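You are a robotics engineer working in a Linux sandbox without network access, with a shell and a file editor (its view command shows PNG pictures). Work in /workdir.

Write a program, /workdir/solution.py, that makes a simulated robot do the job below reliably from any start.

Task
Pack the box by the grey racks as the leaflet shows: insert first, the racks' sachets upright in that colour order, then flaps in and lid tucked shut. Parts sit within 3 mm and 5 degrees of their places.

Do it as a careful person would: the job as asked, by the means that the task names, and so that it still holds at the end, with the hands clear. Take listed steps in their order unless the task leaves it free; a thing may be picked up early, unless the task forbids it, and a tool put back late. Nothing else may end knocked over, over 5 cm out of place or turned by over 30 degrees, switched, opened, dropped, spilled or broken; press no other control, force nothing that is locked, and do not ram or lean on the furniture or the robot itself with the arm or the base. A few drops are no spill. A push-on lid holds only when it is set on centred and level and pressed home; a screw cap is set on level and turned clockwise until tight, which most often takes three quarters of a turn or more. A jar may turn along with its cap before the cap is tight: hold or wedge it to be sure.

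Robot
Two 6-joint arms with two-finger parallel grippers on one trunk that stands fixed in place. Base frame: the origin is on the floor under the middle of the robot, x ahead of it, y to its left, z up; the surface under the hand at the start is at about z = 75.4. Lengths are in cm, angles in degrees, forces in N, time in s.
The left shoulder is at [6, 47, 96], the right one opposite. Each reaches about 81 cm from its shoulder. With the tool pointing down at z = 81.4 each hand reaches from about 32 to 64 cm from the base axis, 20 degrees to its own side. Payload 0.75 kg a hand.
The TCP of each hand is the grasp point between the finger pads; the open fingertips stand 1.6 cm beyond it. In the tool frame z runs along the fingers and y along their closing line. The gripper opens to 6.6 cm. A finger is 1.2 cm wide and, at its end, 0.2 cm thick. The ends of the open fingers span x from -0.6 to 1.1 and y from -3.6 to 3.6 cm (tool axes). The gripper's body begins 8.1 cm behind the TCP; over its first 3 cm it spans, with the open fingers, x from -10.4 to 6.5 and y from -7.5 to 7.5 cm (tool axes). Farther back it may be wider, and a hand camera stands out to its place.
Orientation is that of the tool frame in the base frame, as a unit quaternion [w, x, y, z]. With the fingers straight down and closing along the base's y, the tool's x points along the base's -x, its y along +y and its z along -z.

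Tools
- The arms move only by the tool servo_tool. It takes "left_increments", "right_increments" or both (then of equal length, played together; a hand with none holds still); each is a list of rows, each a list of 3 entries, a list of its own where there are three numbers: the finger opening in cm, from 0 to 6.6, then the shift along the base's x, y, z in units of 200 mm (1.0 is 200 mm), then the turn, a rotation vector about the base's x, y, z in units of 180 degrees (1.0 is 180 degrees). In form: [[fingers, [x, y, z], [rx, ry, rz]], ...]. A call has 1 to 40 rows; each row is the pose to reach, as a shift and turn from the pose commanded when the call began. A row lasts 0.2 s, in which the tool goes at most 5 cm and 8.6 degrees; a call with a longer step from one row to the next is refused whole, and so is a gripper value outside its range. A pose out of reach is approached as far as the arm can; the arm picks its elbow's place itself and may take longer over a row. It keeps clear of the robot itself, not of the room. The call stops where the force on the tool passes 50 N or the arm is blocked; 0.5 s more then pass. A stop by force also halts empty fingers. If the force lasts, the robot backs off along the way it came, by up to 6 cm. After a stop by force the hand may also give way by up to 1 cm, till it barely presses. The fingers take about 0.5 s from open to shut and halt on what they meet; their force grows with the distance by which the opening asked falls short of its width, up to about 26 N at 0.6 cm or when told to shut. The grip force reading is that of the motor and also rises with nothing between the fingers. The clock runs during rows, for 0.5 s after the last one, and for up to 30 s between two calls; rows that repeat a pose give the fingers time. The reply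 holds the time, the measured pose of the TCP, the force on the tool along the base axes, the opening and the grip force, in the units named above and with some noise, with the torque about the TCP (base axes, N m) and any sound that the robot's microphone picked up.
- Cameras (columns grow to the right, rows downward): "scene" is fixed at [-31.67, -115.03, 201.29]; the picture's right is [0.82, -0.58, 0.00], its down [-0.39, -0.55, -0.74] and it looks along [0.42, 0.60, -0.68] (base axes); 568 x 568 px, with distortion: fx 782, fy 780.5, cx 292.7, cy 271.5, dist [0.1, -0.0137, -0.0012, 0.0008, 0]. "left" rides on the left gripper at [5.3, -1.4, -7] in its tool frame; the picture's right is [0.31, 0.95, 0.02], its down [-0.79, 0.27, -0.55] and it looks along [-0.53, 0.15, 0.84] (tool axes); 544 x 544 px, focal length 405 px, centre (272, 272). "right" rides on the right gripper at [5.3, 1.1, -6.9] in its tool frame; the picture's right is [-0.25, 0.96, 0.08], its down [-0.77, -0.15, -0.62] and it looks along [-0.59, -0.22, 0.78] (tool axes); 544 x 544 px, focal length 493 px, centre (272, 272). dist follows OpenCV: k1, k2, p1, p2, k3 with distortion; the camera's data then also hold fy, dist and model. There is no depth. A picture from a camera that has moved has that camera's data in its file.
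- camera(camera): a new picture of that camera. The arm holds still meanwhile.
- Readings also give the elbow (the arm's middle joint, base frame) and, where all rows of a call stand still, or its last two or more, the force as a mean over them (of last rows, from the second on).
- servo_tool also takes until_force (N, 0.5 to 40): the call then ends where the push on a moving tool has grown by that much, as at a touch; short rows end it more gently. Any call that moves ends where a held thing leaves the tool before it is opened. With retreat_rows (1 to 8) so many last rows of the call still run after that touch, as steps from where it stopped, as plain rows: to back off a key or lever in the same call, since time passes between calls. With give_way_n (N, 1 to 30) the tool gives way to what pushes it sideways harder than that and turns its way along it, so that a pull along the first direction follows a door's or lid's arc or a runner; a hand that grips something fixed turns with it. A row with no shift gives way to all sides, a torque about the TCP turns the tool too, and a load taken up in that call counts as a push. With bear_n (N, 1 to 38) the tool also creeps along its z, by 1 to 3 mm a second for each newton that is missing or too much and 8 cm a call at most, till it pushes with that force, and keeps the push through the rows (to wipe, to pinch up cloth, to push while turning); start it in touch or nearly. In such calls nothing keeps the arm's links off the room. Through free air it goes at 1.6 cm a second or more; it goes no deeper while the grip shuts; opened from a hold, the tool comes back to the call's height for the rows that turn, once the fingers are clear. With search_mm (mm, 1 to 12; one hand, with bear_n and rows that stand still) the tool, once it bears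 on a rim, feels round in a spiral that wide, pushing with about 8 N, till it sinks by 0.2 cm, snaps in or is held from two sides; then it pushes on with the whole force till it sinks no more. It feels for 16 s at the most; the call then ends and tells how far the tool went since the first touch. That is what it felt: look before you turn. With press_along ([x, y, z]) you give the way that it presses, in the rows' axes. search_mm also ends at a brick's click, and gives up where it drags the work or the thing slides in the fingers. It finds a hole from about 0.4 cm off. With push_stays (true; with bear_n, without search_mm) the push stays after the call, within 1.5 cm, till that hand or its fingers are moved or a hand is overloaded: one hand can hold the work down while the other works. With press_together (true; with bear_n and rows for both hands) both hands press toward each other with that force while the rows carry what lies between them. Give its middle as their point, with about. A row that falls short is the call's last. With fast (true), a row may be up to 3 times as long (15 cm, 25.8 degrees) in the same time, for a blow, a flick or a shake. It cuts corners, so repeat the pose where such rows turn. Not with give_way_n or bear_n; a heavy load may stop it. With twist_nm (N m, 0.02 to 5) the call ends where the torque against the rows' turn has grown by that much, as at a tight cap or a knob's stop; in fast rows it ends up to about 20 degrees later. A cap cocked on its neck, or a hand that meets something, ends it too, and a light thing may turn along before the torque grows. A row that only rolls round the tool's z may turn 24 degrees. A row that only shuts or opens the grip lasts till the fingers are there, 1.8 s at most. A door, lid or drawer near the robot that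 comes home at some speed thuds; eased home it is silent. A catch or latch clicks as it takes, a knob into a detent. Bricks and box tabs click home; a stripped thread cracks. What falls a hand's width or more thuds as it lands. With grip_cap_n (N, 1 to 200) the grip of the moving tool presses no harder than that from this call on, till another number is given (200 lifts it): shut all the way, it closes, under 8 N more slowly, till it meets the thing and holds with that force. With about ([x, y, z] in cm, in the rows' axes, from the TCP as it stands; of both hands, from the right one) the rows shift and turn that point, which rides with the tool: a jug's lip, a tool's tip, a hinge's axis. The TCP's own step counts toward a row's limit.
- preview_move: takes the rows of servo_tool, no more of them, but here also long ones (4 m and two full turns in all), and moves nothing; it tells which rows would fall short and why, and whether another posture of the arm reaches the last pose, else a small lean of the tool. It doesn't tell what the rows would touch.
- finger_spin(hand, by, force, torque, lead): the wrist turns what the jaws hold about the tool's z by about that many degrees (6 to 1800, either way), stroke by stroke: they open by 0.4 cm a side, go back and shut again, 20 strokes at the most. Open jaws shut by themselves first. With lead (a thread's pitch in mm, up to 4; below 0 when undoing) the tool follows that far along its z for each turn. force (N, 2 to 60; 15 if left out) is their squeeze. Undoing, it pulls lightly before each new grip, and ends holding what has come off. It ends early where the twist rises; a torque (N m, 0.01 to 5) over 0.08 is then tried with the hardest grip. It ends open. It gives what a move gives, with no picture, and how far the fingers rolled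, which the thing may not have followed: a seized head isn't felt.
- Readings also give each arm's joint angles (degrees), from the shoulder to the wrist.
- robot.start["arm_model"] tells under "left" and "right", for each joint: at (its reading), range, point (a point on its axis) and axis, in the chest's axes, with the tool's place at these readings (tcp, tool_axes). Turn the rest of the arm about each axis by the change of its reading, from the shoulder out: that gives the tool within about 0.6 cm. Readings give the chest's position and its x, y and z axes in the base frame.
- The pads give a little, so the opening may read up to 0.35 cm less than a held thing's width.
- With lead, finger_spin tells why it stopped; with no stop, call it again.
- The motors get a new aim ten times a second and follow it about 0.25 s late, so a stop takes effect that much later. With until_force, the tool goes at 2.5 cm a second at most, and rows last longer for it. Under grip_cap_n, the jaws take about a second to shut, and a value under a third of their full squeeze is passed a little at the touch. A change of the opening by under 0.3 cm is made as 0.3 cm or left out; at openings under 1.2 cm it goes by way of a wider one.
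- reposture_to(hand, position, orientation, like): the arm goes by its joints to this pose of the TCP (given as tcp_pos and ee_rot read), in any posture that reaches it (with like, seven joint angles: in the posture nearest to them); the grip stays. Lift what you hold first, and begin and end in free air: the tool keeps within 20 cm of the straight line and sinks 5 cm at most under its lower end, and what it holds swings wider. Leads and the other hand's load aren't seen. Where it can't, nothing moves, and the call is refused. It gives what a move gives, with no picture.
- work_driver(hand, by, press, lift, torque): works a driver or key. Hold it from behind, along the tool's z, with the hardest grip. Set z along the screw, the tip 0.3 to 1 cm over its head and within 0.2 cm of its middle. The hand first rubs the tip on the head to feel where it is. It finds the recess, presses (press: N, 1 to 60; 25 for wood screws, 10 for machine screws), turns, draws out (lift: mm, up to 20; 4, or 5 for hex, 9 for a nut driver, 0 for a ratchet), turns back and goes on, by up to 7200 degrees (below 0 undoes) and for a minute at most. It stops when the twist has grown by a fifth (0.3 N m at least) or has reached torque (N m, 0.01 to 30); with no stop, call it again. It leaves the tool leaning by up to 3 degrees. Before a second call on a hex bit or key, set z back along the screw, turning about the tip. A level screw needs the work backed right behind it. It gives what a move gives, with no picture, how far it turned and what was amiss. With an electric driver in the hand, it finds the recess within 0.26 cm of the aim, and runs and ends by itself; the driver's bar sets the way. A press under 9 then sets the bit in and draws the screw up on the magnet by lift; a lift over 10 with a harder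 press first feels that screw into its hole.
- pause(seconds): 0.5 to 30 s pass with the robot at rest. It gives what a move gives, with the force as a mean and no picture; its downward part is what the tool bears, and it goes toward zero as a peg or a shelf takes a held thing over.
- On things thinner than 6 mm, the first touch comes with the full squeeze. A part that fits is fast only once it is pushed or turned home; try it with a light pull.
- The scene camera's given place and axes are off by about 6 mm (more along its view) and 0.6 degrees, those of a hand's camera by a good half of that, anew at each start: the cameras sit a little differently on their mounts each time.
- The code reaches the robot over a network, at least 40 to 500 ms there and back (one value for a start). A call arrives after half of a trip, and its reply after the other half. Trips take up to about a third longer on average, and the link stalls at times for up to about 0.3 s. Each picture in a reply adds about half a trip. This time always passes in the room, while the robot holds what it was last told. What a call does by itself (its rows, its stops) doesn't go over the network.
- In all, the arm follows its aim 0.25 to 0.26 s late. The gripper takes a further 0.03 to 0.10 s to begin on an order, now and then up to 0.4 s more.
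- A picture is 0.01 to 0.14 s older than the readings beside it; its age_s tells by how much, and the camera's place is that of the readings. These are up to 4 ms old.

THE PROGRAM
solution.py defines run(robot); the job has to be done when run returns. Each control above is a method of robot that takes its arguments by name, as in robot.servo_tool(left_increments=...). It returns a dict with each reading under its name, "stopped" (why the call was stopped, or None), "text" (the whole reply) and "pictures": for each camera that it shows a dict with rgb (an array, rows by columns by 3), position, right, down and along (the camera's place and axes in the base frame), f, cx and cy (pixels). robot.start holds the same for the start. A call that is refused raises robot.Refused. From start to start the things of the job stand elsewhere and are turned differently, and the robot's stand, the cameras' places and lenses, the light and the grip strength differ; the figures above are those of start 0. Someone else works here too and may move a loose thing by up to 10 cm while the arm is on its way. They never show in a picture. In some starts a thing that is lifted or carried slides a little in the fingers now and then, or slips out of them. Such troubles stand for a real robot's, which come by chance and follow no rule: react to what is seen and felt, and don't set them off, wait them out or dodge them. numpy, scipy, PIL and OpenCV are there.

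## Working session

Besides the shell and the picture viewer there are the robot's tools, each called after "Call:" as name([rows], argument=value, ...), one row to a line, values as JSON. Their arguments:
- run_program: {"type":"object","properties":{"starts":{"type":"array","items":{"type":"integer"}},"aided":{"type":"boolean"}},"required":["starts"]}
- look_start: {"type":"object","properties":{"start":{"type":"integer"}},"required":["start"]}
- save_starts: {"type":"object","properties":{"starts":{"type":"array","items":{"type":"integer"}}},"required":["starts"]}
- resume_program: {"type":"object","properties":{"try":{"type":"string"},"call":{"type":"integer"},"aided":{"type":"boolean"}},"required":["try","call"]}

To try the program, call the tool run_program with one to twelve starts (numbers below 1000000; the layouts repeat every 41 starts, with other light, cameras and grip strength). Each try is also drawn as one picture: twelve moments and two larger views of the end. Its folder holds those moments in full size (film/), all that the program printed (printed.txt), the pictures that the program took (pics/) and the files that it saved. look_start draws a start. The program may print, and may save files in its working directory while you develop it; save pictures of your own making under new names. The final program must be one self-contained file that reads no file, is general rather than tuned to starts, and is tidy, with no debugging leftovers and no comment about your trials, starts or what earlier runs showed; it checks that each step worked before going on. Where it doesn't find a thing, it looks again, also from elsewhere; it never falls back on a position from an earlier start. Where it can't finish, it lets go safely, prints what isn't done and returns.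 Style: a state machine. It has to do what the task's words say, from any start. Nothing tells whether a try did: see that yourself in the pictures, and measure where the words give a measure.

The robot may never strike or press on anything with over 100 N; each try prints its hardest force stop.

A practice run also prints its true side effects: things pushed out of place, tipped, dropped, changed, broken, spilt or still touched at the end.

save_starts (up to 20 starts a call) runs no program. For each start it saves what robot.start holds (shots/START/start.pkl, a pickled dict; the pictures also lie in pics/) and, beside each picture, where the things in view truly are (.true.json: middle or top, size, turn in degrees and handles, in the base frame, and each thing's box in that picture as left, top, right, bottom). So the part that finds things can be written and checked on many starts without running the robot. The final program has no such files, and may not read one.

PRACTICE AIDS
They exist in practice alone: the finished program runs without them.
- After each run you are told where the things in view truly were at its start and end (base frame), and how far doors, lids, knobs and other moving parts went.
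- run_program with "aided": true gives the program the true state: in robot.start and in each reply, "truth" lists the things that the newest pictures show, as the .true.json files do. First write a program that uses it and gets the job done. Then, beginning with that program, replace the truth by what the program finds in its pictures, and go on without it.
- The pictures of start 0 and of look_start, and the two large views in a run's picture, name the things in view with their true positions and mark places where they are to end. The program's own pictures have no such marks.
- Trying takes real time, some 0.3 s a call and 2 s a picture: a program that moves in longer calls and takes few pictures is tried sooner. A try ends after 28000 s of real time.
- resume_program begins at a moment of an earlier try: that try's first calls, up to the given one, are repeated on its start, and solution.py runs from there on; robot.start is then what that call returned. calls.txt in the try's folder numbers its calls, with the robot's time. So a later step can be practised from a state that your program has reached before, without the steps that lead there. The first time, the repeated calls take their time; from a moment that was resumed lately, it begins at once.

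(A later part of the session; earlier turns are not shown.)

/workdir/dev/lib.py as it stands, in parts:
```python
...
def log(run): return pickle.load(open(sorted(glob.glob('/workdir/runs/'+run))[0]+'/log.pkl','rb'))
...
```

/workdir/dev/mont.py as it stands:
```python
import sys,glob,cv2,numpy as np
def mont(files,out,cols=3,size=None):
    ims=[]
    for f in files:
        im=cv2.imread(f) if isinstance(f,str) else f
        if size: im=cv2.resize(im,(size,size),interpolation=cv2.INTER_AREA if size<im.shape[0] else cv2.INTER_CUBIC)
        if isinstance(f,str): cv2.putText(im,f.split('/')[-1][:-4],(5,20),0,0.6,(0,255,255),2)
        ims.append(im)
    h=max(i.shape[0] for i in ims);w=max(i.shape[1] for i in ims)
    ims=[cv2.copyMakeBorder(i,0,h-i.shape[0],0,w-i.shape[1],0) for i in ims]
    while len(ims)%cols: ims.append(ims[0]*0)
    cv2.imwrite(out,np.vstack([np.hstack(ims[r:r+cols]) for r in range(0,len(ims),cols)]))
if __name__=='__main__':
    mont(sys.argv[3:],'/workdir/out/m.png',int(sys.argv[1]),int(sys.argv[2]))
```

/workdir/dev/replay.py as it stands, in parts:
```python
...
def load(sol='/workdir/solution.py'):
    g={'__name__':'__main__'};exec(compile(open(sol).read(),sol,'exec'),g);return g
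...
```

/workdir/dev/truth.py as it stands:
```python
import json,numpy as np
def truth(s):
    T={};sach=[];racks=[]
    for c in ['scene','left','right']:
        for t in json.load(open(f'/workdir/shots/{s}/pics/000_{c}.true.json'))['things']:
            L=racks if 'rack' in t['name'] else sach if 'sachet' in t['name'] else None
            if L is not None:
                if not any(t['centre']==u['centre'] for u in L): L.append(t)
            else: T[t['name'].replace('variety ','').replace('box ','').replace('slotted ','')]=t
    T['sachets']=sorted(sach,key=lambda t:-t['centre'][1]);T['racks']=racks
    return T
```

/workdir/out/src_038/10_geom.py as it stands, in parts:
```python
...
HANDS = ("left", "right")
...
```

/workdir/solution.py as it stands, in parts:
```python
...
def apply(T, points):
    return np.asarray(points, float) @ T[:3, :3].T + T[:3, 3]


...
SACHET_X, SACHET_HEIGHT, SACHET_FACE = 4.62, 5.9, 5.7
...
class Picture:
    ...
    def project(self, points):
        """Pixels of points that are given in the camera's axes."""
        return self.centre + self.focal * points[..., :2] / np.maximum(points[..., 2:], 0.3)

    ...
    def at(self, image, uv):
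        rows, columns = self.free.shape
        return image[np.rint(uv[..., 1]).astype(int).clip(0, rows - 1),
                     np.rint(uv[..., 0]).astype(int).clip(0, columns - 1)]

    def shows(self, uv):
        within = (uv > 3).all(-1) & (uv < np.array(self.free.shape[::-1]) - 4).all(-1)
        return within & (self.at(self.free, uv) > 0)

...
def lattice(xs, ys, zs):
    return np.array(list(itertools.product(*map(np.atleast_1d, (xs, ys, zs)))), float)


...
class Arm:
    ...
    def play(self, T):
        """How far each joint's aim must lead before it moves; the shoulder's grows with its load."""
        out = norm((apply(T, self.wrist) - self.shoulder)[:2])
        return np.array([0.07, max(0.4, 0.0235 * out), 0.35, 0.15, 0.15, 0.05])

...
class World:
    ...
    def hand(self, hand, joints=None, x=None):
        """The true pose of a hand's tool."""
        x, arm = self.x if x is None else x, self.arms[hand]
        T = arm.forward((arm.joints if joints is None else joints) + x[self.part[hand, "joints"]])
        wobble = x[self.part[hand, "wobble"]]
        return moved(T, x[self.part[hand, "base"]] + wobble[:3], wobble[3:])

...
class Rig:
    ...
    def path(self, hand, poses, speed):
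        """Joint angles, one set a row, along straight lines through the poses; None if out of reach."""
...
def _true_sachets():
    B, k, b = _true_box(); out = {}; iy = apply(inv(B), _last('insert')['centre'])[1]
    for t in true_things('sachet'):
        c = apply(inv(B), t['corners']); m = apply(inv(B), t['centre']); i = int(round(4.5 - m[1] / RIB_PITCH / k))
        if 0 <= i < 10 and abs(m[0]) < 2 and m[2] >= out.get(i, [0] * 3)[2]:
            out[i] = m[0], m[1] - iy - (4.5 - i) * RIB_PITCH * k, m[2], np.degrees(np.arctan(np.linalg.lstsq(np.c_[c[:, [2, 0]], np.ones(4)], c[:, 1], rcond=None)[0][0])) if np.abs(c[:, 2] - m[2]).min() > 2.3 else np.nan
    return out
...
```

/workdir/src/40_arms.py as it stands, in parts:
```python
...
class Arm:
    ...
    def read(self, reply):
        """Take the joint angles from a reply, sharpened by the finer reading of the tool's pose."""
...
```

```bash
cd /workdir && cat dev/rec.py dev/build.py dev/ed.py dev/n.sh dev/p_grip.py dev/x_noclose.py dev/lib.py dev/show.py; ls runs | tail -20
```

```text
# ---- development recorder
import pickle as _pickle, traceback as _tb, time as _time
class _Rec:
    def __init__(s, robot):
        s._r = robot; s.start = robot.start; s.Refused = robot.Refused; s.log = [('start', {}, robot.start)]; s.lines = []; s.t = 0
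    def __getattr__(s, name):
        def call(**kw):
            try: r = getattr(s._r, name)(**kw)
            except s.Refused as e:
                s.log.append((name, kw, {'refused': str(e)})); note('REFUSED', e); raise
            s.log.append((name, kw, r)); s.t = r.get('time_s', s.t)
            if r.get('stopped'): note('STOPPED', r['stopped'])
            odd = [l for l in r.get('text', '').split('\n') if not l.startswith(('left_', 'right_', 'time_s', 'chest', 'taken', 'left joints', 'right joints', 'truth'))]
            if odd: note('TEXT', *odd)
            return r
        return call
_REC = None
def note(*a):
    with np.printoptions(precision=2, suppress=True, linewidth=200):
        _REC.lines.append('[%d %.0fs] ' % (len(_REC.log) - 1, _REC.t) + ' '.join('%.2f' % x if isinstance(x, float) else str(x) for x in a))
def true_things(name, r=None):
    r = r or next(r for _, _, r in _REC.log[::-1] if r.get('truth'))
    return [t for t in r.get('truth', []) if t['name'].endswith(name)]
_measure = World.measure
def _m(self, name, picture, *a, **k):
    f = _measure(self, name, picture, *a, **k)
    note('  measure', name, picture.hand, *((float(f.support), f.count, f.change) if f else ('FAIL',)), '->', self.x[self.part[name]], 'z', float(self.table), 'k %.3f' % self.scale)
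    if f: mark(picture, f.pose, a[0])
    return f
World.measure = _m
import io as _io, base64 as _b64, zlib as _zl
_c = [[x, 0, z] for x, z in ((-SACHET_X, 0), (SACHET_X, 0), (SACHET_X, -5.9), (-SACHET_X, -5.9))]
_SACH = Shape([[_c[i], _c[(i + 1) % 4]] for i in range(4)], step=.3)
def mark(picture, T, shape=_SACH):
    r = next(r for _, k, r in _REC.log[::-1] if k.get('camera') == picture.hand)
    r.setdefault('marks', []).append(picture.outline(shape, T)[1])
def compare(job, name, T):
    rs = [r for _, _, r in _REC.log[::-1] if r.get('truth')]
    if not rs: return
    b = next(t for r in rs for t in true_things('variety box', r)); k = b['size'][0] / 14
    B = pose((0, 0, b['yaw'] + 90), b['centre']) @ shift(z=-3.3 * k)
    mine = apply(inv(job.scene.box), T[:3, 3]); c = [apply(inv(B), t['centre']) for t in true_things(name, rs[0])]
    note('  CMP', name, 'mine', mine, 'true-mine', min(c, key=lambda c: norm(c - mine)) - mine if c else None)
def _last(name):
    return next((t for _, _, r in _REC.log[::-1] if r.get('truth') for t in true_things(name, r)), None)
def _true_box():
    b = _last('variety box')
    if b: k = b['size'][0] / 14; return pose((0, 0, b['yaw'] + 90), b['centre']) @ shift(z=-3.3 * k), k, b
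def _true_sachets():
    B, k, b = _true_box(); out = {}; iy = apply(inv(B), _last('insert')['centre'])[1]
    for t in true_things('sachet'):
        c = apply(inv(B), t['corners']); m = apply(inv(B), t['centre']); i = int(round(4.5 - m[1] / RIB_PITCH / k))
        if 0 <= i < 10 and abs(m[0]) < 2 and m[2] >= out.get(i, [0] * 3)[2]:
            out[i] = m[0], m[1] - iy - (4.5 - i) * RIB_PITCH * k, m[2], np.degrees(np.arctan(np.linalg.lstsq(np.c_[c[:, [2, 0]], np.ones(4)], c[:, 1], rcond=None)[0][0])) if np.abs(c[:, 2] - m[2]).min() > 2.3 else np.nan
    return out
def sachets(job):
    if _true_box(): note('  SACHETS', ' '.join('%d(%.2f %.2f %.0f)' % (i, s[0], s[1], s[3]) for i, s in sorted(_true_sachets().items())), 'ins', apply(inv(_true_box()[0]), _last('insert')['centre']))
def trace(job, tag):
    if not _true_box(): return
    b = _true_box()[2]; s = job.sachet; T = _true_sachets()
    note('  TRACE', tag, 'ctl', difference(job.seat(s), job.world.hand(job.hand) @ job.grip)[:4], 'true', np.array(T.get(s.slot, ())), 'prev', np.array(T.get(s.slot - 1, [0] * 4))[[1, 3]], b['centre'], b['yaw'], b['tilt'])
_TOP = Shape([[_c[0], _c[1]]], step=1.2)
def top_note(job, s, *q):
    t = _true_sachets().get(s.slot, [np.nan] * 4) if _true_box() else [np.nan] * 4
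    note('  TOP', s.slot, np.array(s.offset), 'q', np.array(q), 'true', np.array(t), 'ins', job.scene.insert_in_box[:2, 3])
def tell(job, hand):
    if not _true_box(): return
    B, k, b = _true_box(); w = job.rig.arms[hand].width / 2; now = lambda n: (_last(n) or {}).get('now')
    note('  TELL', hand[0], apply(inv(B) @ job.world.hand(hand), [.76, -SIDE[hand] * w, 1.6]) / k, 'lid', now('lid'), 'b', 100 - now('tuck flap'), 'flaps', now('left dust flap'), now('right dust flap'), b['centre'], b['yaw'], b['tilt'], _REC.log[-1][2].get('heard') or '')
class _P(_pickle.Pickler):
    def persistent_id(s, o):
        if o is _REC: return '_REC'
        if isinstance(o, type) and globals().get(o.__name__) is o and o is not Rotation: return o.__name__
class _U(_pickle.Unpickler):
    def persistent_load(s, n): return globals()[n]
_SNAPS = {}
def snapshot(job, state):
    f = _io.BytesIO(); _P(f).dump(job); _SNAPS[len(_REC.log) - 1] = (state, f.getvalue())
    if state != 'next_part': note('==', state, *([job.sachet.slot, job.sachet.hand] if job.sachet else []))
_RESUME = None
def _resume(robot):
    job = _U(_io.BytesIO(_zl.decompress(_b64.b64decode(_RESUME[1])))).load(); job.run(_RESUME[0])
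_run = _resume if _RESUME else run
def run(robot):
    global _REC
    _REC = _Rec(robot); t0 = _time.time(); c0 = _time.process_time()
    try: _run(_REC)
    except BaseException:
        note(_tb.format_exc()); print(_tb.format_exc()[-300:])
    finally:
        note('real', _time.time() - t0, 'cpu', _time.process_time() - c0)
        if not getattr(robot, 'replay', False) is True:
            _pickle.dump(_REC.log, open('log.pkl', 'wb')); _pickle.dump(_SNAPS, open('snaps.pkl', 'wb')); open('notes.txt', 'w').write('\n'.join(_REC.lines) + '\n')
# build.py [final] | [extra.py ...] [resume RUN CALL [STATE]]
import sys,glob,pickle,zlib,base64
a=sys.argv[1:];s=''.join(open(f).read() for f in sorted(glob.glob('/workdir/src/*.py')))
if a[:1]==['final']: s=''.join(l for l in s.splitlines(True) if not l.rstrip().endswith('#D'))
else:
    while a and a[0].endswith('.py'): s+='\n\n'+open(a.pop(0)).read()
    r=open('/workdir/dev/rec.py').read()
    if a:
        st,b=pickle.load(open(glob.glob('/workdir/runs/'+a[1]+'*')[0]+'/snaps.pkl','rb'))[int(a[2])]
        r=r.replace('_RESUME = None','_RESUME = (%r, %r)'%((a[3:]+[st])[0],base64.b64encode(zlib.compress(b))))
    s+=r
compile(s,'solution.py','exec');open('/workdir/solution.py','w').write(s)
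def sub(f,a,b):
    f=_f(f);s=open(f).read();assert s.count(a)==1,(f,a,s.count(a));open(f,'w').write(s.replace(a,b))
def cut(f,a,z,b):
    f=_f(f);s=open(f).read();assert s.count(a)==1,(f,a,s.count(a));i=s.index(a);j=s.index(z,i) if z else len(s);open(f,'w').write(s[:i]+b+s[j:])
def _f(f):
    import glob;return glob.glob('/workdir/src/%d_*.py'%f)[0] if isinstance(f,int) else '/workdir/'+f
#!/bin/bash
# n.sh RUN PATTERN [FROM TO]
awk -v a=${3:-0} -v b=${4:-99999} '{n=substr($1,2)+0; if(n>=a&&n<=b)print}' /workdir/runs/$1/notes.txt | grep -E "$2" | sed -E 's/^\[([0-9]+) [0-9]+s\]/\1/; s/  */ /g; s/\[ /[/g; s/ \]/]/g; s/(^|[^0-9])0\./\1./g' | cut -c1-${W:-170}
def _grips(self):
    scene, world, rig = self.scene, self.world, self.rig
    for i, sachet in enumerate(sorted(scene.sachets, key=lambda s: s.hand)):
        hand, pitch = sachet.hand, 20
        bite, opening = [(1.1, .2), (1.5, .3), (1.1, .3), (1.5, .15), (1.5, .4)][i % 5]
        if i % 5 == 0: scene.park(OTHER[hand])
        self.sight_sachet(sachet, [(d, SIDE[hand] * heading, 8) for heading in (-55, -40, 55) for d in (22, 26)], (2, 1.2, 0, 0, 0, 6))
        top = scene.top_of(sachet)
        scene.travel(hand, tips_at(top, 0, pitch, -2.5), opening=2)
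        rig.move(hand, tips_at(top, 0, pitch, -0.6), speed=5, rest=0)
        rig.move(hand, tips_at(top, 0, pitch, bite), speed=4.5, rest=0)
        def show(tag):
            r = _REC.log[-1][2]; T = world.hand(hand) @ inv(tips_at(np.eye(4), 0, pitch))
            t = min(true_things('sachet'), key=lambda t: norm(t['centre'] - T[:3, 3] + [0, 0, 1.7])); c = apply(inv(T), t['corners'] + [t['centre']])
            k = np.linalg.lstsq(np.c_[c[:, [0, 2]], np.ones(5)], c[:, 1], rcond=None)[0]
            note('G', hand[0], bite, opening, tag, r[hand + '_gripper_width'], r[hand + '_grip_force'], 'yaw,tilt', np.degrees(k[:2]).round(1), 'c', c[4], 'bot', c[c[:, 2] < c[4, 2] - 2, 1])
        rig.grip(hand, opening, grip_cap_n=200)
        rig.lift(hand, 4, speed=5, rest=3); scene.look(hand); show('soft')
        if opening >= .3: rig.grip(hand, 0, grip_cap_n=9); show('hard')
        rig.lift(hand, -3.7, speed=5); rig.grip(hand, 1.6); rig.lift(hand, 5)
    return 'done'
Job.place_box = _grips
def _stop(self):
    self.scene.park('right'); self.scene.locate('box', 'left', 24, yaw_of(self.scene.box), -12); sachets(self); return 'done'
Job.fold_flaps = _stop
import glob,pickle,sys
sys.path.insert(0,'/workdir/dev')
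for _f in sorted(glob.glob('/workdir/src/*.py')): exec(compile(open(_f).read(),_f,'exec'))
from truth import truth
from mont import mont
np.set_printoptions(precision=2,suppress=True,linewidth=200)
def start(s): return pickle.load(open(f'/workdir/shots/{s}/start.pkl','rb'))
def log(run): return pickle.load(open(sorted(glob.glob('/workdir/runs/'+run))[0]+'/log.pkl','rb'))
class _Fake:
    def __init__(s,L): s.start=L[0][2];s.Refused=RuntimeError
    def camera(s,camera): return s.reply
def survey(s):
    """rig, {(hand,tag):picture}, truth"""
    L=log(f'011_start{s}');f=_Fake(L);rig=Rig(f);P={}
    for n,k,r in L[1:]:
        if n=='servo_tool':
            for a in rig.arms.values(): a.read(r)
        elif 'tag' in r: f.reply=r;P[k['camera'],r['tag']]=rig.look(k['camera'])
    al=[t for _,_,r in L for t in r.get('truth',[])]
    get=lambda n:sorted({tuple(np.round(np.array(t['centre'])/2)):t for t in al[::-1] if t['name'].endswith(n)}.values(),key=lambda t:-t['centre'][1])
    b=get('variety box')[0];k=b['size'][0]/14;z=b['foot_top_z'][0]
    ps=lambda t,p=180:pose((0,0,wrap(t['yaw']+90,p)),t['centre'][:2]+[z])
    T={'k':k,'z':z,'box':ps(b,360),'insert':ps(get('insert')[0]),'left rack':ps(get('rack')[0]),'right rack':ps(get('rack')[-1]),'sachets':get('sachet'),'leaflet':(get('leaflet')+[None])[0]}
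    return rig,P,T
SURVEYED=[0,3,4,12,14,15,26,28,29,36]
def bgr(p): return np.ascontiguousarray(p.rgb.clip(0,255).astype(np.uint8)[...,::-1])
def draw(p,shape=None,T=None,im=None,col=(0,255,0),z=1):
    if im is None: im=cv2.resize(bgr(p),None,fx=z,fy=z,interpolation=cv2.INTER_CUBIC)
    z=im.shape[0]/544
    if shape is not None:
        for u in p.outline(shape,T)[1]: cv2.circle(im,tuple(np.rint(((u+.5)*z-.5)*8).astype(int).tolist()),8,col,-1,cv2.LINE_AA,3)
    return im
def up(im,text=''):
    im=np.ascontiguousarray(im[::-1,::-1]);cv2.putText(im,str(text),(5,25),0,.8,(0,255,255),2);return im
NAME={'orange':'orange','lemon':'yellow','apple':'green','berry':'red','grape':'purple'}
_c=[[x,0,z] for x,z in((-SACHET_X,0),(SACHET_X,0),(SACHET_X,-5.9),(-SACHET_X,-5.9))];SACH=Shape([[_c[i],_c[(i+1)%4]] for i in range(4)],step=.3)
# show.py run cols size call... : hand pictures of the given calls, turned upright
import sys,pickle,glob,cv2,numpy as np
sys.path.insert(0,'/workdir/dev')
from mont import mont
d=sorted(glob.glob('/workdir/runs/'+sys.argv[1]+'*'))[0]
L=pickle.load(open(d+'/log.pkl','rb'));ims=[]
for c in sys.argv[4:]:
    c=int(c)
    while not L[c][2].get('pictures'): c+=1
    for n,p in L[c][2]['pictures'].items():
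        im=np.ascontiguousarray(np.asarray(p['rgb'],np.uint8)[...,::-1])
        for j,m in enumerate(L[c][2].get('marks',[])):
            for u in m: cv2.circle(im,tuple(np.rint(u*8).astype(int).tolist()),7,[(0,255,0),(255,255,0),(255,0,255)][j%3],-1,cv2.LINE_AA,3)
        if n!='scene': im=np.ascontiguousarray(im[::-1,::-1])
        cv2.putText(im,f'{c} {n}',(5,25),0,0.8,(0,255,255),2);ims.append(im)
mont(ims,'/workdir/out/m.png',int(sys.argv[2]),int(sys.argv[3]))
030_start25
031_start25
032_start25
033_start25
034_start25
035_start25
036_start25
037_start25
038_start0
038_start10
038_start25
038_start5
039_start0
040_start0
041_start0
042_start10
042_start25
042_start5
043_start0
043_start10
```

```bash
cd /workdir && W=200 dev/n.sh 043_start0 "." 30 60 | head -40; echo; W=200 dev/n.sh 043_start10 "." 30 70 | tail -25; cat > /tmp/a.py <<'E'
exec(open('/workdir/dev/lib.py').read())
L=log('043_start0')
for i in range(36,len(L)):
    n,k,r=L[i]
    s=[t for t in r.get('truth',[]) if t['name'].endswith('sachet') and t['centre'][1]>0]
    print(i,n,r.get('left_tcp_pos'),r.get('left_gripper_width'),r.get('left_grip_force'),r.get('stopped'),[ (t['name'][:4],t['centre']) for t in s][:5])
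E
python3 /tmp/a.py
```

```text
31 search insert .82
33 sachet left 0 .49 -6.50
33 sachet left 1 .45 -75.16
33 sachet left 2 .76 45.45
33 sachet left 3 .81 22.88
33 sachet left 4 .60 -64.99
35 sachet right 0 .81 3.88
35 sachet right 1 .67 108.80
35 sachet right 2 .55 93.36
35 sachet right 3 .77 28.51
35 sachet right 4 .68 51.60
35 ['orange', 'yellow', 'green', 'red', 'purple'] ['ol', 'or', 'yl', 'yr', 'gr', 'gr', 'rl', 'rr', 'pl', 'pl']
35 == place_box
38 sight .79 [-. .08 . -. -. -1.]
43 STOPPED stopped in row 8 (left hand): the held thing left the tool; the commanded pose is now the measured one
43 TEXT stopped in row 8 (left hand): the held thing left the tool; the commanded pose is now the measured one
43 Traceback (most recent call last):
43 real 98.51 cpu 9.42

33 search insert .81
35 search insert .84
37 sachet left 0 .73 49.15
37 sachet left 1 .72 7.43
37 sachet left 2 .60 -71.24
37 sachet left 3 .80 20.24
37 sachet left 4 .77 94.70
39 sachet right 0 .73 95.96
39 sachet right 1 .74 43.54
39 sachet right 2 .67 -8.04
39 sachet right 3 .46 -63.27
39 sachet right 4 .66 20.10
39 ['orange', 'yellow', 'green', 'red', 'purple'] ['ol', 'or', 'yl', 'yr', 'gl', 'gr', 'rl', 'rr', 'pl', 'pr']
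39 == place_box
42 sight .76 [-. .08 . -. -. -1.]
46 STOPPED stopped in row 2 (left hand): the held thing left the tool; the commanded pose is now the measured one
46 TEXT stopped in row 2 (left hand): the held thing left the tool; the commanded pose is now the measured one
48 Traceback (most recent call last):
48 real 127.06 cpu 9.50
36 servo_tool [32.72, 29.0, 98.08] 6.6 0.0 None [('oran', [34.6, 16.8, 79.1]), ('lemo', [35.6, 19.8, 79.1]), ('berr', [37.6, 25.7, 79.1]), ('grap', [33.6, 13.9, 79.1]), ('grap', [37.5, 22.4, 79.1])]
37 servo_tool [32.22, 22.83, 93.31] 6.6 0.0 None [('oran', [34.6, 16.8, 79.1]), ('lemo', [35.6, 19.8, 79.1]), ('berr', [37.6, 25.7, 79.1]), ('grap', [33.6, 13.9, 79.1]), ('grap', [37.5, 22.4, 79.1])]
38 camera None None None None [('oran', [34.6, 16.8, 79.1]), ('lemo', [35.6, 19.8, 79.1]), ('berr', [37.6, 25.7, 79.1]), ('grap', [33.6, 13.9, 79.1]), ('grap', [37.5, 22.4, 79.1])]
39 servo_tool [33.88, 16.53, 86.24] 1.95 0.0 None [('oran', [34.6, 16.8, 79.1]), ('lemo', [35.6, 19.8, 79.1]), ('berr', [37.6, 25.7, 79.1]), ('grap', [33.6, 13.9, 79.1]), ('grap', [37.5, 22.4, 79.1])]
40 servo_tool [33.59, 16.33, 84.56] 1.95 0.1 None [('oran', [34.6, 16.8, 79.1]), ('lemo', [35.6, 19.8, 79.1]), ('berr', [37.6, 25.7, 79.1]), ('grap', [33.6, 13.9, 79.1]), ('grap', [37.5, 22.4, 79.1])]
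41 servo_tool [33.72, 16.32, 82.87] 1.95 0.2 None [('oran', [34.6, 16.8, 79.1]), ('lemo', [35.6, 19.8, 79.1]), ('berr', [37.6, 25.7, 79.1]), ('grap', [33.6, 13.9, 79.1]), ('grap', [37.5, 22.4, 79.1])]
42 servo_tool [33.71, 16.31, 82.83] 0.29 4.7 None [('oran', [34.6, 16.9, 79.1]), ('lemo', [35.6, 19.8, 79.1]), ('berr', [37.6, 25.7, 79.1]), ('grap', [33.6, 13.9, 79.1]), ('grap', [37.5, 22.4, 79.1])]
43 servo_tool [33.77, 16.34, 86.58] 0.1 0.1 stopped in row 8 (left hand): the held thing left the tool; the commanded pose is now the measured one [('oran', [32.4, 17.4, 79.1]), ('lemo', [35.6, 19.8, 79.1]), ('berr', [37.6, 25.7, 79.1]), ('grap', [33.6, 13.9, 79.1]), ('grap', [37.5, 22.4, 79.1])]
```

```bash
cd /workdir && cat dev/an11.py dev/replay.py; for r in 038_start0 038_start10 038_start25 038_start5 042_start10; do W=260 dev/n.sh $r "SACHETS" | tail -1; W=100 dev/n.sh $r " width" | head -5 | tr '\n' ';'; echo; done
```

```text
import sys;sys.path.insert(0,'dev');from replay import *
np.set_printoptions(precision=2,suppress=True,linewidth=200)
for run,sol in (('038_start0','038_start0'),('042_start10','042_start10')):
    g=load(f'runs/{sol}/solution.py');D=[];g['D']=D
    exec('''
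_ss=search_sachet;_run0=Job.run;_cmp=compare
def search_sachet(p,hue,T,spans,depth=3.2):
    global LAST
    r=_ss(p,hue,T,spans,depth)
    if depth>5 and spans[0]==2:
        T0=_ss(p,hue,T,spans)[0]
        LAST=p,T0,fit_shape(p,_SACH,T0,spread(.4,.07,.3,5,3,5),(6,5,4,3,2))
    return r
def compare(job,name,T):
    global LAST
    if name!='sachet' or LAST is None: return
    p,T0,f=LAST;LAST=None;w=job.world
    t=min(true_things('sachet'),key=lambda t:norm(t['centre']-T[:3,3]));B,k,_=_true_box();c=apply(inv(B),t['corners']+[t['centre']])
    M,M0=(inv(job.scene.box)@w.unview(p,X) for X in (f.pose,T0));a,b=apply(inv(M),c),apply(inv(M0),c);lo=a[:,2]<-4.4
    D.append((job.sachet.hand[0],'%.2f'%f.support,f.change.round(1),'centre',a[4]+[0,0,2.95*k],'bottom',a[lo,1],'unfitted',b[4,1].round(2),b[lo,1]))
''',g)
    play(g,run)
    for a in D: print(*a)
import pickle,glob,numpy as np
class Fake:
    replay=True;Refused=RuntimeError
    def __init__(s,L): s.start=L[0][2];s.it=iter(L[1:])
    def __getattr__(s,name):
        def call(**k):
            n,_,r=next(s.it);assert n==name,(n,name);return r
        return call
def load(sol='/workdir/solution.py'):
    g={'__name__':'__main__'};exec(compile(open(sol).read(),sol,'exec'),g);return g
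def play(g,run):
    L=pickle.load(open(sorted(glob.glob('/workdir/runs/'+run))[0]+'/log.pkl','rb'));g['run'](Fake(L));return L
427 SACHETS 0(.03 -.20 -9) 1(.16 -.12 -6) 2(-.00 -.17 -8) 3(.02 -.09 -5) 4(.07 -.22 -8) 5(-.01 -.16 -4) 6(.13 -.17 -8) 7(.05 -.01 2) 8(.06 .16 9) 9(.11 .04 8) ins [-.09 -.11 1.52]
58 width 5.64 5.66;91 pitch 20 width .21;118 pitch 30 width .21;150 pitch 20 width .21;182 pitch 20 width .18;

440 SACHETS 0(-.00 .02 -6) 1(-.26 -.33 -15) 2(.11 -.01 -3) 3(-.12 .24 12) 4(-.19 -.32 71) 5(.18 -.09 -81) 6(.05 .46 89) 8(-.26 -.35 50) ins [-.1 .1 1.53]
57 width 5.51 5.50;91 pitch 20 width .19;118 pitch 25 width .23;146 pitch 20 width .19;172 pitch 20 width .23;
58 width 5.38 5.38;
526 SACHETS 0(.30 -.07 -5) 1(.13 .14 6) 2(-.14 -.08 -2) 3(.11 .12 8) 4(.38 .23 10) 5(-.10 .47 nan) 8(-.32 -.06 nan) 9(-.09 -.68 12) ins [.17 .14 1.52]
60 width 5.67 5.65;92 pitch 20 width .24;119 pitch 25 width .08;167 pitch 20 width .22;215 pitch 20 width .08;
```

```bash
cd /workdir && cat > /tmp/a.py <<'E'
exec(open('/workdir/dev/lib.py').read())
L=log('038_start0')
r=next(r for _,_,r in L[:428][::-1] if sum(t['name'].endswith('sachet') for t in r.get('truth',[]))>=10)
for t in r['truth']:
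    if t['name'].endswith(('sachet',)): print({k:v for k,v in t.items() if k not in('box_px',)}) if t['name'][0] in 'o' else print(t['name'],t['centre'],t.get('tilt'),t.get('yaw'),t.get('foot_top_z'))
    elif t['name'].endswith(('insert','box')): print(t)
print([t['name'] for t in r['truth']])
E
python3 /tmp/a.py; time python3 dev/an11.py 2>&1 | cut -c1-200
```

```text
{'name': 'variety box', 'centre': [36.5, 3.8, 78.7], 'size': [14.1, 10.5, 6.6], 'yaw': -96.0, 'tilt': 0, 'foot_top_z': [75.3, 82.0]}
{'name': 'slotted insert', 'centre': [36.4, 3.7, 76.9], 'size': [13.5, 9.8, 2.7], 'yaw': 84.0, 'tilt': 0, 'foot_top_z': [75.5, 78.3]}
{'name': 'orange sachet', 'centre': [37.1, 9.2, 78.7], 'corners': [[32.5, 10.2, 75.8], [32.5, 9.4, 81.7], [41.7, 8.2, 81.6], [41.8, 9.2, 75.7]], 'top_z': 81.7}
{'name': 'orange sachet', 'centre': [37.1, 8.0, 78.7], 'corners': [[32.5, 8.8, 75.7], [32.4, 8.1, 81.7], [41.7, 7.3, 81.6], [41.6, 7.8, 75.7]], 'top_z': 81.7}
lemon sachet [36.8, 6.7, 78.7] None None None
lemon sachet [36.7, 5.5, 78.7] None None None
apple sachet [36.6, 4.1, 78.7] None None None
apple sachet [36.4, 2.9, 78.7] None None None
berry sachet [36.4, 1.6, 78.7] None None None
berry sachet [36.2, 0.5, 78.7] None None None
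grape sachet [36.0, -2.0, 78.7] None None None
grape sachet [36.1, -0.6, 78.7] None None None
['variety box', 'slotted insert', 'orange sachet', 'orange sachet', 'lemon sachet', 'lemon sachet', 'apple sachet', 'apple sachet', 'berry sachet', 'berry sachet', 'grape sachet', 'grape sachet', 'variety box left dust flap', 'variety box lid', 'variety box tuck flap', 'variety box right dust flap']
l 0.90 [ 0.2  0.  -0.   2.4  3.2  6.9] centre [-0.02  0.06  0.09] bottom [-0.03  0.31] unfitted 0.19 [-0.34  1.12]
r 0.91 [ 0.  -0.   0.1 -3.3  3.3 -7.5] centre [ 0.07 -0.11 -0.  ] bottom [-0.1   0.13] unfitted -0.29 [-1.06  0.46]
r 0.92 [ 0.  -0.   0.  -3.6  2.4 -8.1] centre [ 0.06 -0.15 -0.08] bottom [-0.01  0.09] unfitted -0.36 [0.26 0.36]
l 0.92 [ 0.1  0.   0.  -1.4  1.   4.7] centre [-0.1   0.17  0.05] bottom [-0.09 -0.05] unfitted 0.1 [-0.6   0.19]
r 0.92 [ 0.1 -0.  -0.  -6.1  1.7 -2.5] centre [-0.01  0.11  0.01] bottom [0.01 0.06] unfitted -0.22 [-0.43 -0.79]
r 0.91 [-0.  -0.   0.1  1.4  0.4  3.3] centre [-0.04 -0.12 -0.03] bottom [-0.27  0.3 ] unfitted -0.06 [-0.4  0.7]
r 0.91 [-0.1 -0.   0.1  1.7 -0.4  5.3] centre [ 0.   -0.12 -0.05] bottom [-0.21  0.31] unfitted -0.04 [-0.47  0.91]
l 0.92 [-0.  -0.  -0.  -3.2  0.6 -1.1] centre [-0.08  0.08  0.01] bottom [ 0.65 -0.26] unfitted -0.08 [ 0.4  -0.67]
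r 0.90 [-0.  -0.   0.1 -1.   0.9  4.3] centre [-0.08 -0.16 -0.11] bottom [-0.08  0.18] unfitted -0.25 [-0.56  0.39]
l 0.93 [ 0.4 -0.   0.1  1.8 -0.7 -1.2] centre [-0.01  0.02  0.05] bottom [0.28] unfitted 0.11 [0.56]
l 0.93 [0.2 0.  0.1 1.  1.9 5.6] centre [ 0.    0.13 -0.03] bottom [-0.09] unfitted 0.18 [-0.45]
l 0.92 [-0.  -0.   0.  -2.8  0.2  0.8] centre [-0.02  0.04  0.07] bottom [-0.33 -0.45] unfitted -0.11 [-0.69 -0.68]
r 0.92 [-0.   0.  -0.   6.4  0.2  2. ] centre [-0.19 -0.11  0.04] bottom [ 0.27 -0.23] unfitted 0.24 [1.1  0.28]
l 0.92 [ 0.   0.   0.1 -2.6 -0.5  1.4] centre [-0.07  0.16 -0.01] bottom [-0.1  -0.43] unfitted 0.02 [-0.49 -0.59]
r 0.93 [-0.1  0.   0.1  4.1 -0.4  2.1] centre [-0.06  0.07  0.01] bottom [0.45 0.51] unfitted 0.28 [1.05 0.77]
l 0.92 [ 0.  -0.  -0.   0.9  0.5  1.8] centre [-0.02  0.14 -0.02] bottom [-0.24] unfitted 0.18 [-0.3]
r 0.91 [ 0.  -0.   0.  -3.9  2.9 -8.5] centre [ 0.08 -0.11 -0.05] bottom [0.22] unfitted -0.35 [-0.89]
r 0.91 [ 0.6 -0.   0.  -3.3  2.1 -9.5] centre [ 0.1  -0.17 -0.05] bottom [0.04 0.18] unfitted -0.38 [0.46 0.58]
l 0.92 [0.1 0.  0.  1.  1.8 3.4] centre [-0.04  0.09  0.01] bottom [-0.26] unfitted 0.14 [-0.43]
r 0.91 [-0.1  0.  -0.   6.  -0.7  2.5] centre [-0.05  0.23  0.13] bottom [0.37 0.75] unfitted 0.54 [1.19 1.17]
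l 0.92 [ 0.1 -0.   0.   0.4  0.3  3. ] centre [0.03 0.1  0.04] bottom [-0.28 -0.25] unfitted 0.12 [-0.48  0.02]
r 0.91 [ 0.1 -0.   0.1 -0.2  3.2 -5.8] centre [-0.04 -0.57  0.28] bottom [-1.17 -0.92] unfitted -0.58 [-0.7 -1.4]
real	0m49.303s
user	0m48.702s
sys	0m0.759s
```

```bash
cd /workdir && for r in 041_start0 042_start10; do W=130 dev/n.sh $r "TOP|TRACE (low|open|off)|GRIP|PINCH| held " | sed -E 's/ q \[[^]]*\]//; s/ ins .*//; s/\[[0-9.]+, .*//' | head -75; echo; done
```

```text
358 STOPPED stopped in row 3 (right hand): the force on the tool passed its limit at 50 N (the readings are from after the stop) (
369 STOPPED stopped in row 3 (right hand): the force on the tool passed its limit at 50 N (the readings are from after the stop) (
376 STOPPED stopped in row 13 (right hand): the force on the tool passed its limit at 50 N (the readings are from after the stop) 
378 STOPPED stopped in row 3 (right hand): the force on the tool passed its limit at 50 N (the readings are from after the stop) (
385 STOPPED stopped in row 4 (right hand): the force on the tool passed its limit at 50 N (the readings are from after the stop) (

66 held left .80 [.04 -.13 -.02 -.21 -.11 .08]
67 held right .88 [.13 -.01 -.02 .29 .28 -.08]
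69 held left .81 [-.1 .04 .06 -.32 -.42 .13]
70 held right .87 [.16 -. -.04 .22 -.02 .37]
98 held .79 [.01 .01 -. -6. . .]
101 TRACE low ctl [-.08 . 1.11 .11] true [-. -.04 4.32 nan] prev [0 0] 
102 TRACE open ctl [-.08 . 1.07 .09] true [-.12 .04 3.32 4.47] prev [0 0] 
105 TRACE off ctl [-.04 -.14 6.48 -.18] true [-.22 .14 3.32 3.9] prev [0 0] 
109 TOP 0 [-.08 .1] true [-.22 .14 3.32 3.9]
125 held .81 [.08 -.01 .02 7. 1. .04]
132 TRACE low ctl [-.1 .07 .68 .01] true [-.17 .1 3.92 74.54] prev [.14 3.9] 
133 TRACE open ctl [-.09 .06 .55 .09] true [.06 -.06 3.32 -5.41] prev [.14 3.9] 
136 TRACE off ctl [.13 .49 5.81 -.04] true [.06 -.06 3.32 -5.41] prev [.14 3.9] 
140 TOP 0 [-.08 .06] true [-.22 .14 3.32 3.9]
140 TOP 1 [.22 -.3] true [.06 -.06 3.32 -5.41]
146 GRIP .08
149 TRACE low ctl [-.02 -.08 -.07 -.04] true [-.25 -.04 3.32 nan] prev [.16 4.94] 
150 TRACE open ctl [-. -.12 -.11 -.18] true [-.39 .26 3.32 6.45] prev [.08 4.57] 
153 TRACE off ctl [.28 .33 5.56 -.48] true [-.39 .26 3.32 5.98] prev [.08 4.57] 
157 TOP 0 [-.08 .02] true [.01 .08 3.32 4.57]
157 TOP 1 [-.22 .26] true [-.39 .26 3.32 5.98]
173 held .71 [.08 . -.06 -3. 1. .]
178 TRACE low ctl [.05 -.05 .88 .05] true [.17 .12 4.22 nan] prev [.16 6.92] 
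179 TRACE open ctl [.03 -.02 .75 .14] true [.19 .02 3.32 6.35] prev [.16 6.92] 
182 TRACE off ctl [.32 -.21 6.6 -.42] true [.19 .02 3.32 6.35] prev [.16 6.92] 
186 TOP 0 [-.84 .02] true [-.01 .08 3.32 5.51]
186 TOP 1 [-.36 .32] true [-.39 .16 3.32 6.92]
186 TOP 2 [-.76 .28] true [.19 .02 3.32 6.35]
192 GRIP .08
197 TRACE low ctl [-.2 -.03 .05 -.23] true [.01 .02 3.62 -3.43] prev [0 0] 
198 TRACE open ctl [-.19 . . -.23] true [-.09 . 3.32 -4.85] prev [0 0] 
201 TRACE off ctl [.07 -.01 5.49 .11] true [-.07 -.1 3.32 -5.89] prev [0 0] 
205 TOP 0 [-.08 -.52] true [-.07 -.1 3.32 -5.89]
205 TOP 1 [-.16 .74] true [-.31 .09 3.32 nan]
205 TOP 2 [.16 .22] true [.22 .06 3.32 5.18]
221 held .86 [-.09 -.01 -.14 6. . .17]
225 TRACE low ctl [-.09 . .63 -.08] true [-.07 .02 4.02 -2.57] prev [.06 5.18] 
226 TRACE open ctl [-.11 -.12 .4 -.46] true [-.02 -.17 3.32 -6.11] prev [.06 5.18] 
229 TRACE off ctl [.21 .1 5.88 -.44] true [-.02 -.17 3.32 -6.11] prev [.06 5.18] 
233 TOP 1 [-.14 .68] true [-.31 .09 3.32 nan]
233 TOP 2 [.3 .06] true [.22 .06 3.32 5.18]
233 TOP 3 [.14 -.38] true [-.02 -.17 3.32 -6.11]
240 GRIP .19
242 TRACE low ctl [.02 .03 .79 .14] true [-.07 -.02 4.12 nan] prev [.09 nan] 
243 TRACE open ctl [.01 -.08 .74 -.17] true [-.19 .06 3.32 nan] prev [.09 nan] 
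246 TRACE off ctl [-.21 .4 6.51 .57] true [-.19 .06 3.32 nan] prev [.09 nan] 
250 TOP 0 [-.76 -.56] true [-.07 -.1 3.32 -5.89]
250 TOP 1 [-.06 .72] true [-.31 .09 3.32 nan]
250 TOP 2 [.02 -.04] true [-.19 .06 3.32 nan]
250 TOP 3 [.14 -.32] true [-.02 -.17 3.32 -6.11]
256 PINCH .35
259 TRACE off ctl [.15 -.15 4.86 -.96] true [-.02 -.17 3.32 -6.11] prev [.06 nan] 
263 TOP 1 [-.14 .68] true [-.31 .09 3.32 nan]
263 TOP 2 [-.54 -.08] true [-.19 .06 3.32 nan]
263 TOP 3 [.62 -.36] true [-.02 -.17 3.32 -6.11]
279 held .81 [.01 . -.14 -1. -. .01]
282 TRACE low ctl [.03 .02 .87 -.15] true [.12 .11 4.22 nan] prev [-.17 -6.11] 
283 TRACE open ctl [-.02 .1 .64 .02] true [.12 .11 3.32 7.96] prev [.12 2.09] 
286 TRACE off ctl [.25 -.02 6.26 -.47] true [.12 .11 3.32 7.83] prev [.02 30.37] 
290 TOP 2 [-.3 -.16] true [-.19 .06 3.32 nan]
290 TOP 3 [.24 -.02] true [-.07 .02 3.32 30.37]
290 TOP 4 [.02 .24] true [.12 .11 3.32 7.83]
295 GRIP .08
300 TRACE low ctl [.22 -.19 .34 -.41] true [.36 -.15 3.72 -3.01] prev [.12 6.33] 
301 TRACE open ctl [.14 -.09 .13 -.2] true [.36 -.15 3.32 -3.93] prev [.12 6.33] 
304 TRACE off ctl [.3 -.31 5.75 -.34] true [.36 -.15 3.32 -3.93] prev [.12 6.33] 
308 TOP 2 [-.92 .] true [-.31 .01 3.32 nan]
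308 TOP 3 [.08 .38] true [-.02 .12 3.32 6.33]
308 TOP 4 [.3 -.12] true [.36 -.15 3.32 -3.93]
324 held .58 [-.54 . -.16 -1. -4. -.03]
327 held .59 [-. . -.09 -1. . -.01]
333 TRACE low ctl [.23 -.09 .3 -.03] true [.47 -.07 3.82 nan] prev [.06 nan] 
334 TRACE open ctl [.23 -.11 .29 -.05] true [.41 -.19 3.32 nan] prev [-.03 nan] 
337 TRACE off ctl [.25 .07 5.63 -.06] true [] prev [-.03 nan] 
341 TOP 3 [.08 .28] true [-.1 .12 3.32 7.04]
```

```bash
cd /workdir && python3 dev/show.py 042_start10 2 700 278 279 288 290
```

```text
(no output)
```

View /workdir/out/m.png

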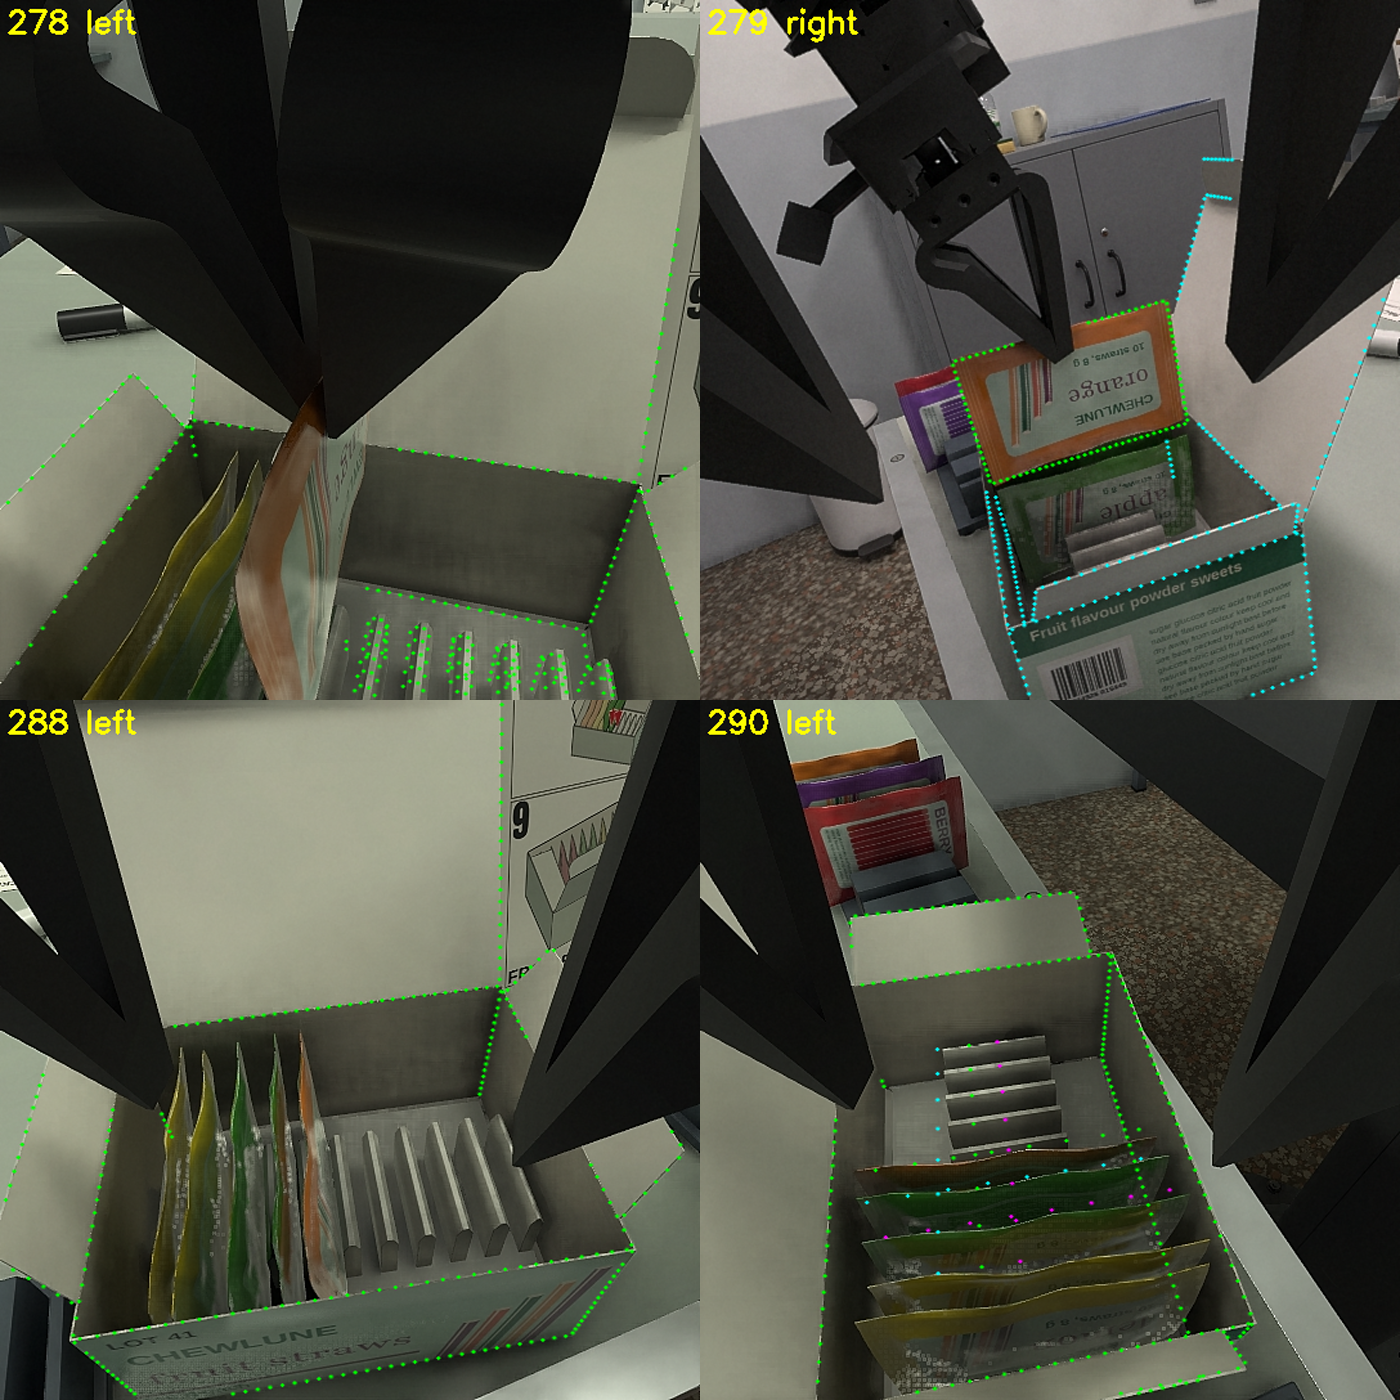

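```bash
cd /workdir && cat > /tmp/a.py <<'E'
exec(open('/workdir/dev/lib.py').read())
for run in ('042_start5','042_start25','042_start10','038_start0'):
    L=log(run);on=0;out=[]
    for i,(n,k,r) in enumerate(L[:95]):
        if n=='servo_tool' and 'left_increments' in k and 'left_gripper_width' in r:
            o=k['left_increments'][-1][0]
            if o==0 and r['left_gripper_width']>4: on=on or i
            if on and (o>0 or i==on) and len(out)<5:
                z=[t['centre'][2] for t in r.get('truth',[]) if t['name'].endswith('insert')]
                out.append((i,round(o,2),r['left_gripper_width'],r['left_grip_force'],z))
    print(run,*out)
L=log('038_start0');print({(k[h+'_increments'][-1][0],r[h+'_gripper_width'],r[h+'_grip_force']) for n,k,r in L[400:] if n=='servo_tool' for h in HANDS if h+'_increments' in k and k[h+'_increments'][-1][0]<1.1 and h+'_grip_force' in r and _f}.__repr__()[:400])
print({r.get('heard').__repr__() for run in ('038_start0','038_start10','042_start10','043_start0') for _,_,r in log(run)}, list(L[100][2].keys()))
E
python3 /tmp/a.py
```

```text
042_start5 (58, 0.0, 5.38, 8.4, [76.5]) (77, 5.75, 5.76, 0.1, [76.7]) (78, 5.75, 5.76, 0.0, [78.1]) (79, 5.75, 5.76, 0.0, [86.2]) (80, 6.6, 5.76, 0.0, [89.6])
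042_start25 (56, 0.0, 5.51, 8.2, [77.1]) (74, 5.89, 5.78, 0.1, [77.3]) (75, 5.89, 5.78, 0.0, [78.3]) (76, 5.89, 5.78, 0.0, [86.3]) (77, 6.6, 5.78, 0.1, [93.0])
042_start10 (60, 0.0, 5.67, 8.0, [76.2]) (79, 6.06, 6.05, 0.0, [76.4]) (80, 6.06, 6.05, 0.1, [77.6]) (81, 6.06, 6.08, 0.0, [76.4]) (82, 6.6, 6.59, 0.0, [76.4])
038_start0 (58, 0.0, 5.64, 7.7, [76.7]) (78, 6.04, 6.06, 0.1, [76.9]) (79, 6.04, 6.06, 0.1, [76.9]) (80, 6.04, 6.06, 0.1, [76.9]) (81, 6.6, 6.55, 0.0, [76.9])
{(0.0, 0.0, 0.0), (0.0, 0.0, 0.1), (0.0, 1.77, 0.0)}
{"'thud'", "'thud, thud'", 'None'} ['stopped', 'text', 'taken', 'truth', 'pictures', 'marks']
```

```bash
cd /workdir && cat > dev/an12.py <<'E'
import sys;sys.path.insert(0,'dev');from replay import *
np.set_printoptions(precision=2,suppress=True,linewidth=200)
g=load('runs/042_start10/solution.py');D=[];g['D']=D
exec('''
_ss=search_sachet
def search_sachet(p,hue,T,spans,depth=3.2):
    global LAST
    if depth==1.0: LAST=p,T
    return _ss(p,hue,T,spans,depth)
def far_end(picture,T,end):
    xs=np.arange(-0.66,0.67,0.02)
    uv=picture.project(apply(T,lattice(end*(SACHET_X+xs),0,-np.linspace(0.25,1.0,12))))
    pale=picture.at(picture.log.min(2),uv).reshape(len(xs),-1).mean(1)
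    rise=(pale[6:]-pale[:-6])*picture.shows(uv).all()
    return end*xs[3+rise.argmax()],rise.max()
def top_note(job,s,*q):
    t=_true_sachets().get(s.slot,[np.nan]*4);p,T=LAST
    D.append((s.slot,job.hand[0],np.array([t[0]-job.scene.insert_in_box[0,3]/2,s.offset[0]]),np.array(far_end(p,T,1)),np.array(far_end(p,T,-1))))
''',g)
play(g,'042_start10')
for i in range(0,min(len(D),48),2): print(*D[i],' | ',*D[i+1])
E
python3 dev/an12.py | sed -E 's/  +/ /g; s/0\././g'
```

```text
0 l [-.23 -.08] [-.14 .2 ] [-.2 .28] | 0 r [-.23 -.08] [-.6 . ] [-.3 .09]
1 r [.05 .22] [.56 .1 ] [-.36 .09] | 0 r [ . -.08] [.6 .08] [.38 .09]
1 r [-.4 -.22] [.44 .1 ] [-.54 .1 ] | 0 l [-.02 -.84] [.52 .1 ] [-.48 .14]
1 l [-.4 -.36] [.54 .07] [-.16 .09] | 2 l [ .18 -.76] [-.2 .05] [.1 .18]
0 l [-.08 -.08] [.54 .1 ] [-.6 .09] | 1 l [-.32 -.16] [.56 .1 ] [-.6 .08]
2 l [.21 .16] [.14 .18] [.18 .33] | 1 r [-.32 -.14] [-.6 -. ] [-. .11]
2 r [.21 .3 ] [.5 .09] [-.26 .09] | 3 r [-.03 .14] [.38 .11] [-.28 .07]
0 r [-.08 -.76] [-.6 . ] [-.46 .09] | 1 r [-.32 -.06] [-.6 . ] [.08 .09]
2 r [-.2 .02] [.46 .11] [-.36 .12] | 3 r [-.03 .14] [.44 .09] [.6 . ]
1 r [-.32 -.14] [-.6 . ] [-.08 .11] | 2 r [-.2 -.54] [.52 .07] [-.34 .07]
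3 r [-.03 .62] [.5 .09] [-.38 .1 ] | 2 l [-.2 -.3] [.6 .08] [-.14 .08]
3 l [-.08 .24] [.6 .08] [.28 .09] | 4 l [.11 .02] [.06 .1 ] [-.08 .08]
2 l [-.32 -.92] [.6 .1] [.3 .06] | 3 l [-.03 .08] [.6 .08] [.18 .12]
4 l [.35 .3 ] [.4 .14] [.34 .18] | 3 r [-.11 .08] [-.6 -. ] [-.6 .09]
4 r [.35 .38] [-.36 .09] [-.34 .09] | 5 r [ nan .44] [.52 .07] [-.36 .06]
3 r [-.11 -. ] [-.6 -. ] [-.56 .09] | 4 r [.35 .38] [-.4 .09] [-.36 .07]
5 r [ nan .92] [.46 .06] [.2 .06] | 4 l [.3 .62] [-.6 .08] [.1 .06]
5 l [nan .6] [-.16 .07] [-.02 .08] | 6 l [-.21 -.16] [.16 .15] [-.22 .12]
4 l [.39 .38] [-.58 .09] [-.38 .06] | 5 l [ nan -.08] [.52 .09] [-.02 .05]
6 l [-.04 . ] [.26 .1 ] [-.08 .13] | 5 r [-.05 -.3 ] [-.6 . ] [-.46 .11]
6 r [ nan -.22] [.4 .1] [-.6 .12] | 7 r [ nan -.16] [.42 .09] [-.56 .11]
5 r [-. .84] [-.6 . ] [.48 .13] | 6 r [ nan -.16] [.44 .09] [-.54 .11]
7 r [ nan -.08] [.52 .12] [-.46 .11] | 6 l [ nan -.46] [.6 .11] [-.6 .09]
7 l [-.15 -.3 ] [.6 .09] [-.6 .06] | 8 l [-.33 .06] [-.3 .11] [.34 .05]
```

```bash
cd /workdir && python3 dev/show.py 042_start10 2 640 186 233 231 221
```

```text
(no output)
```

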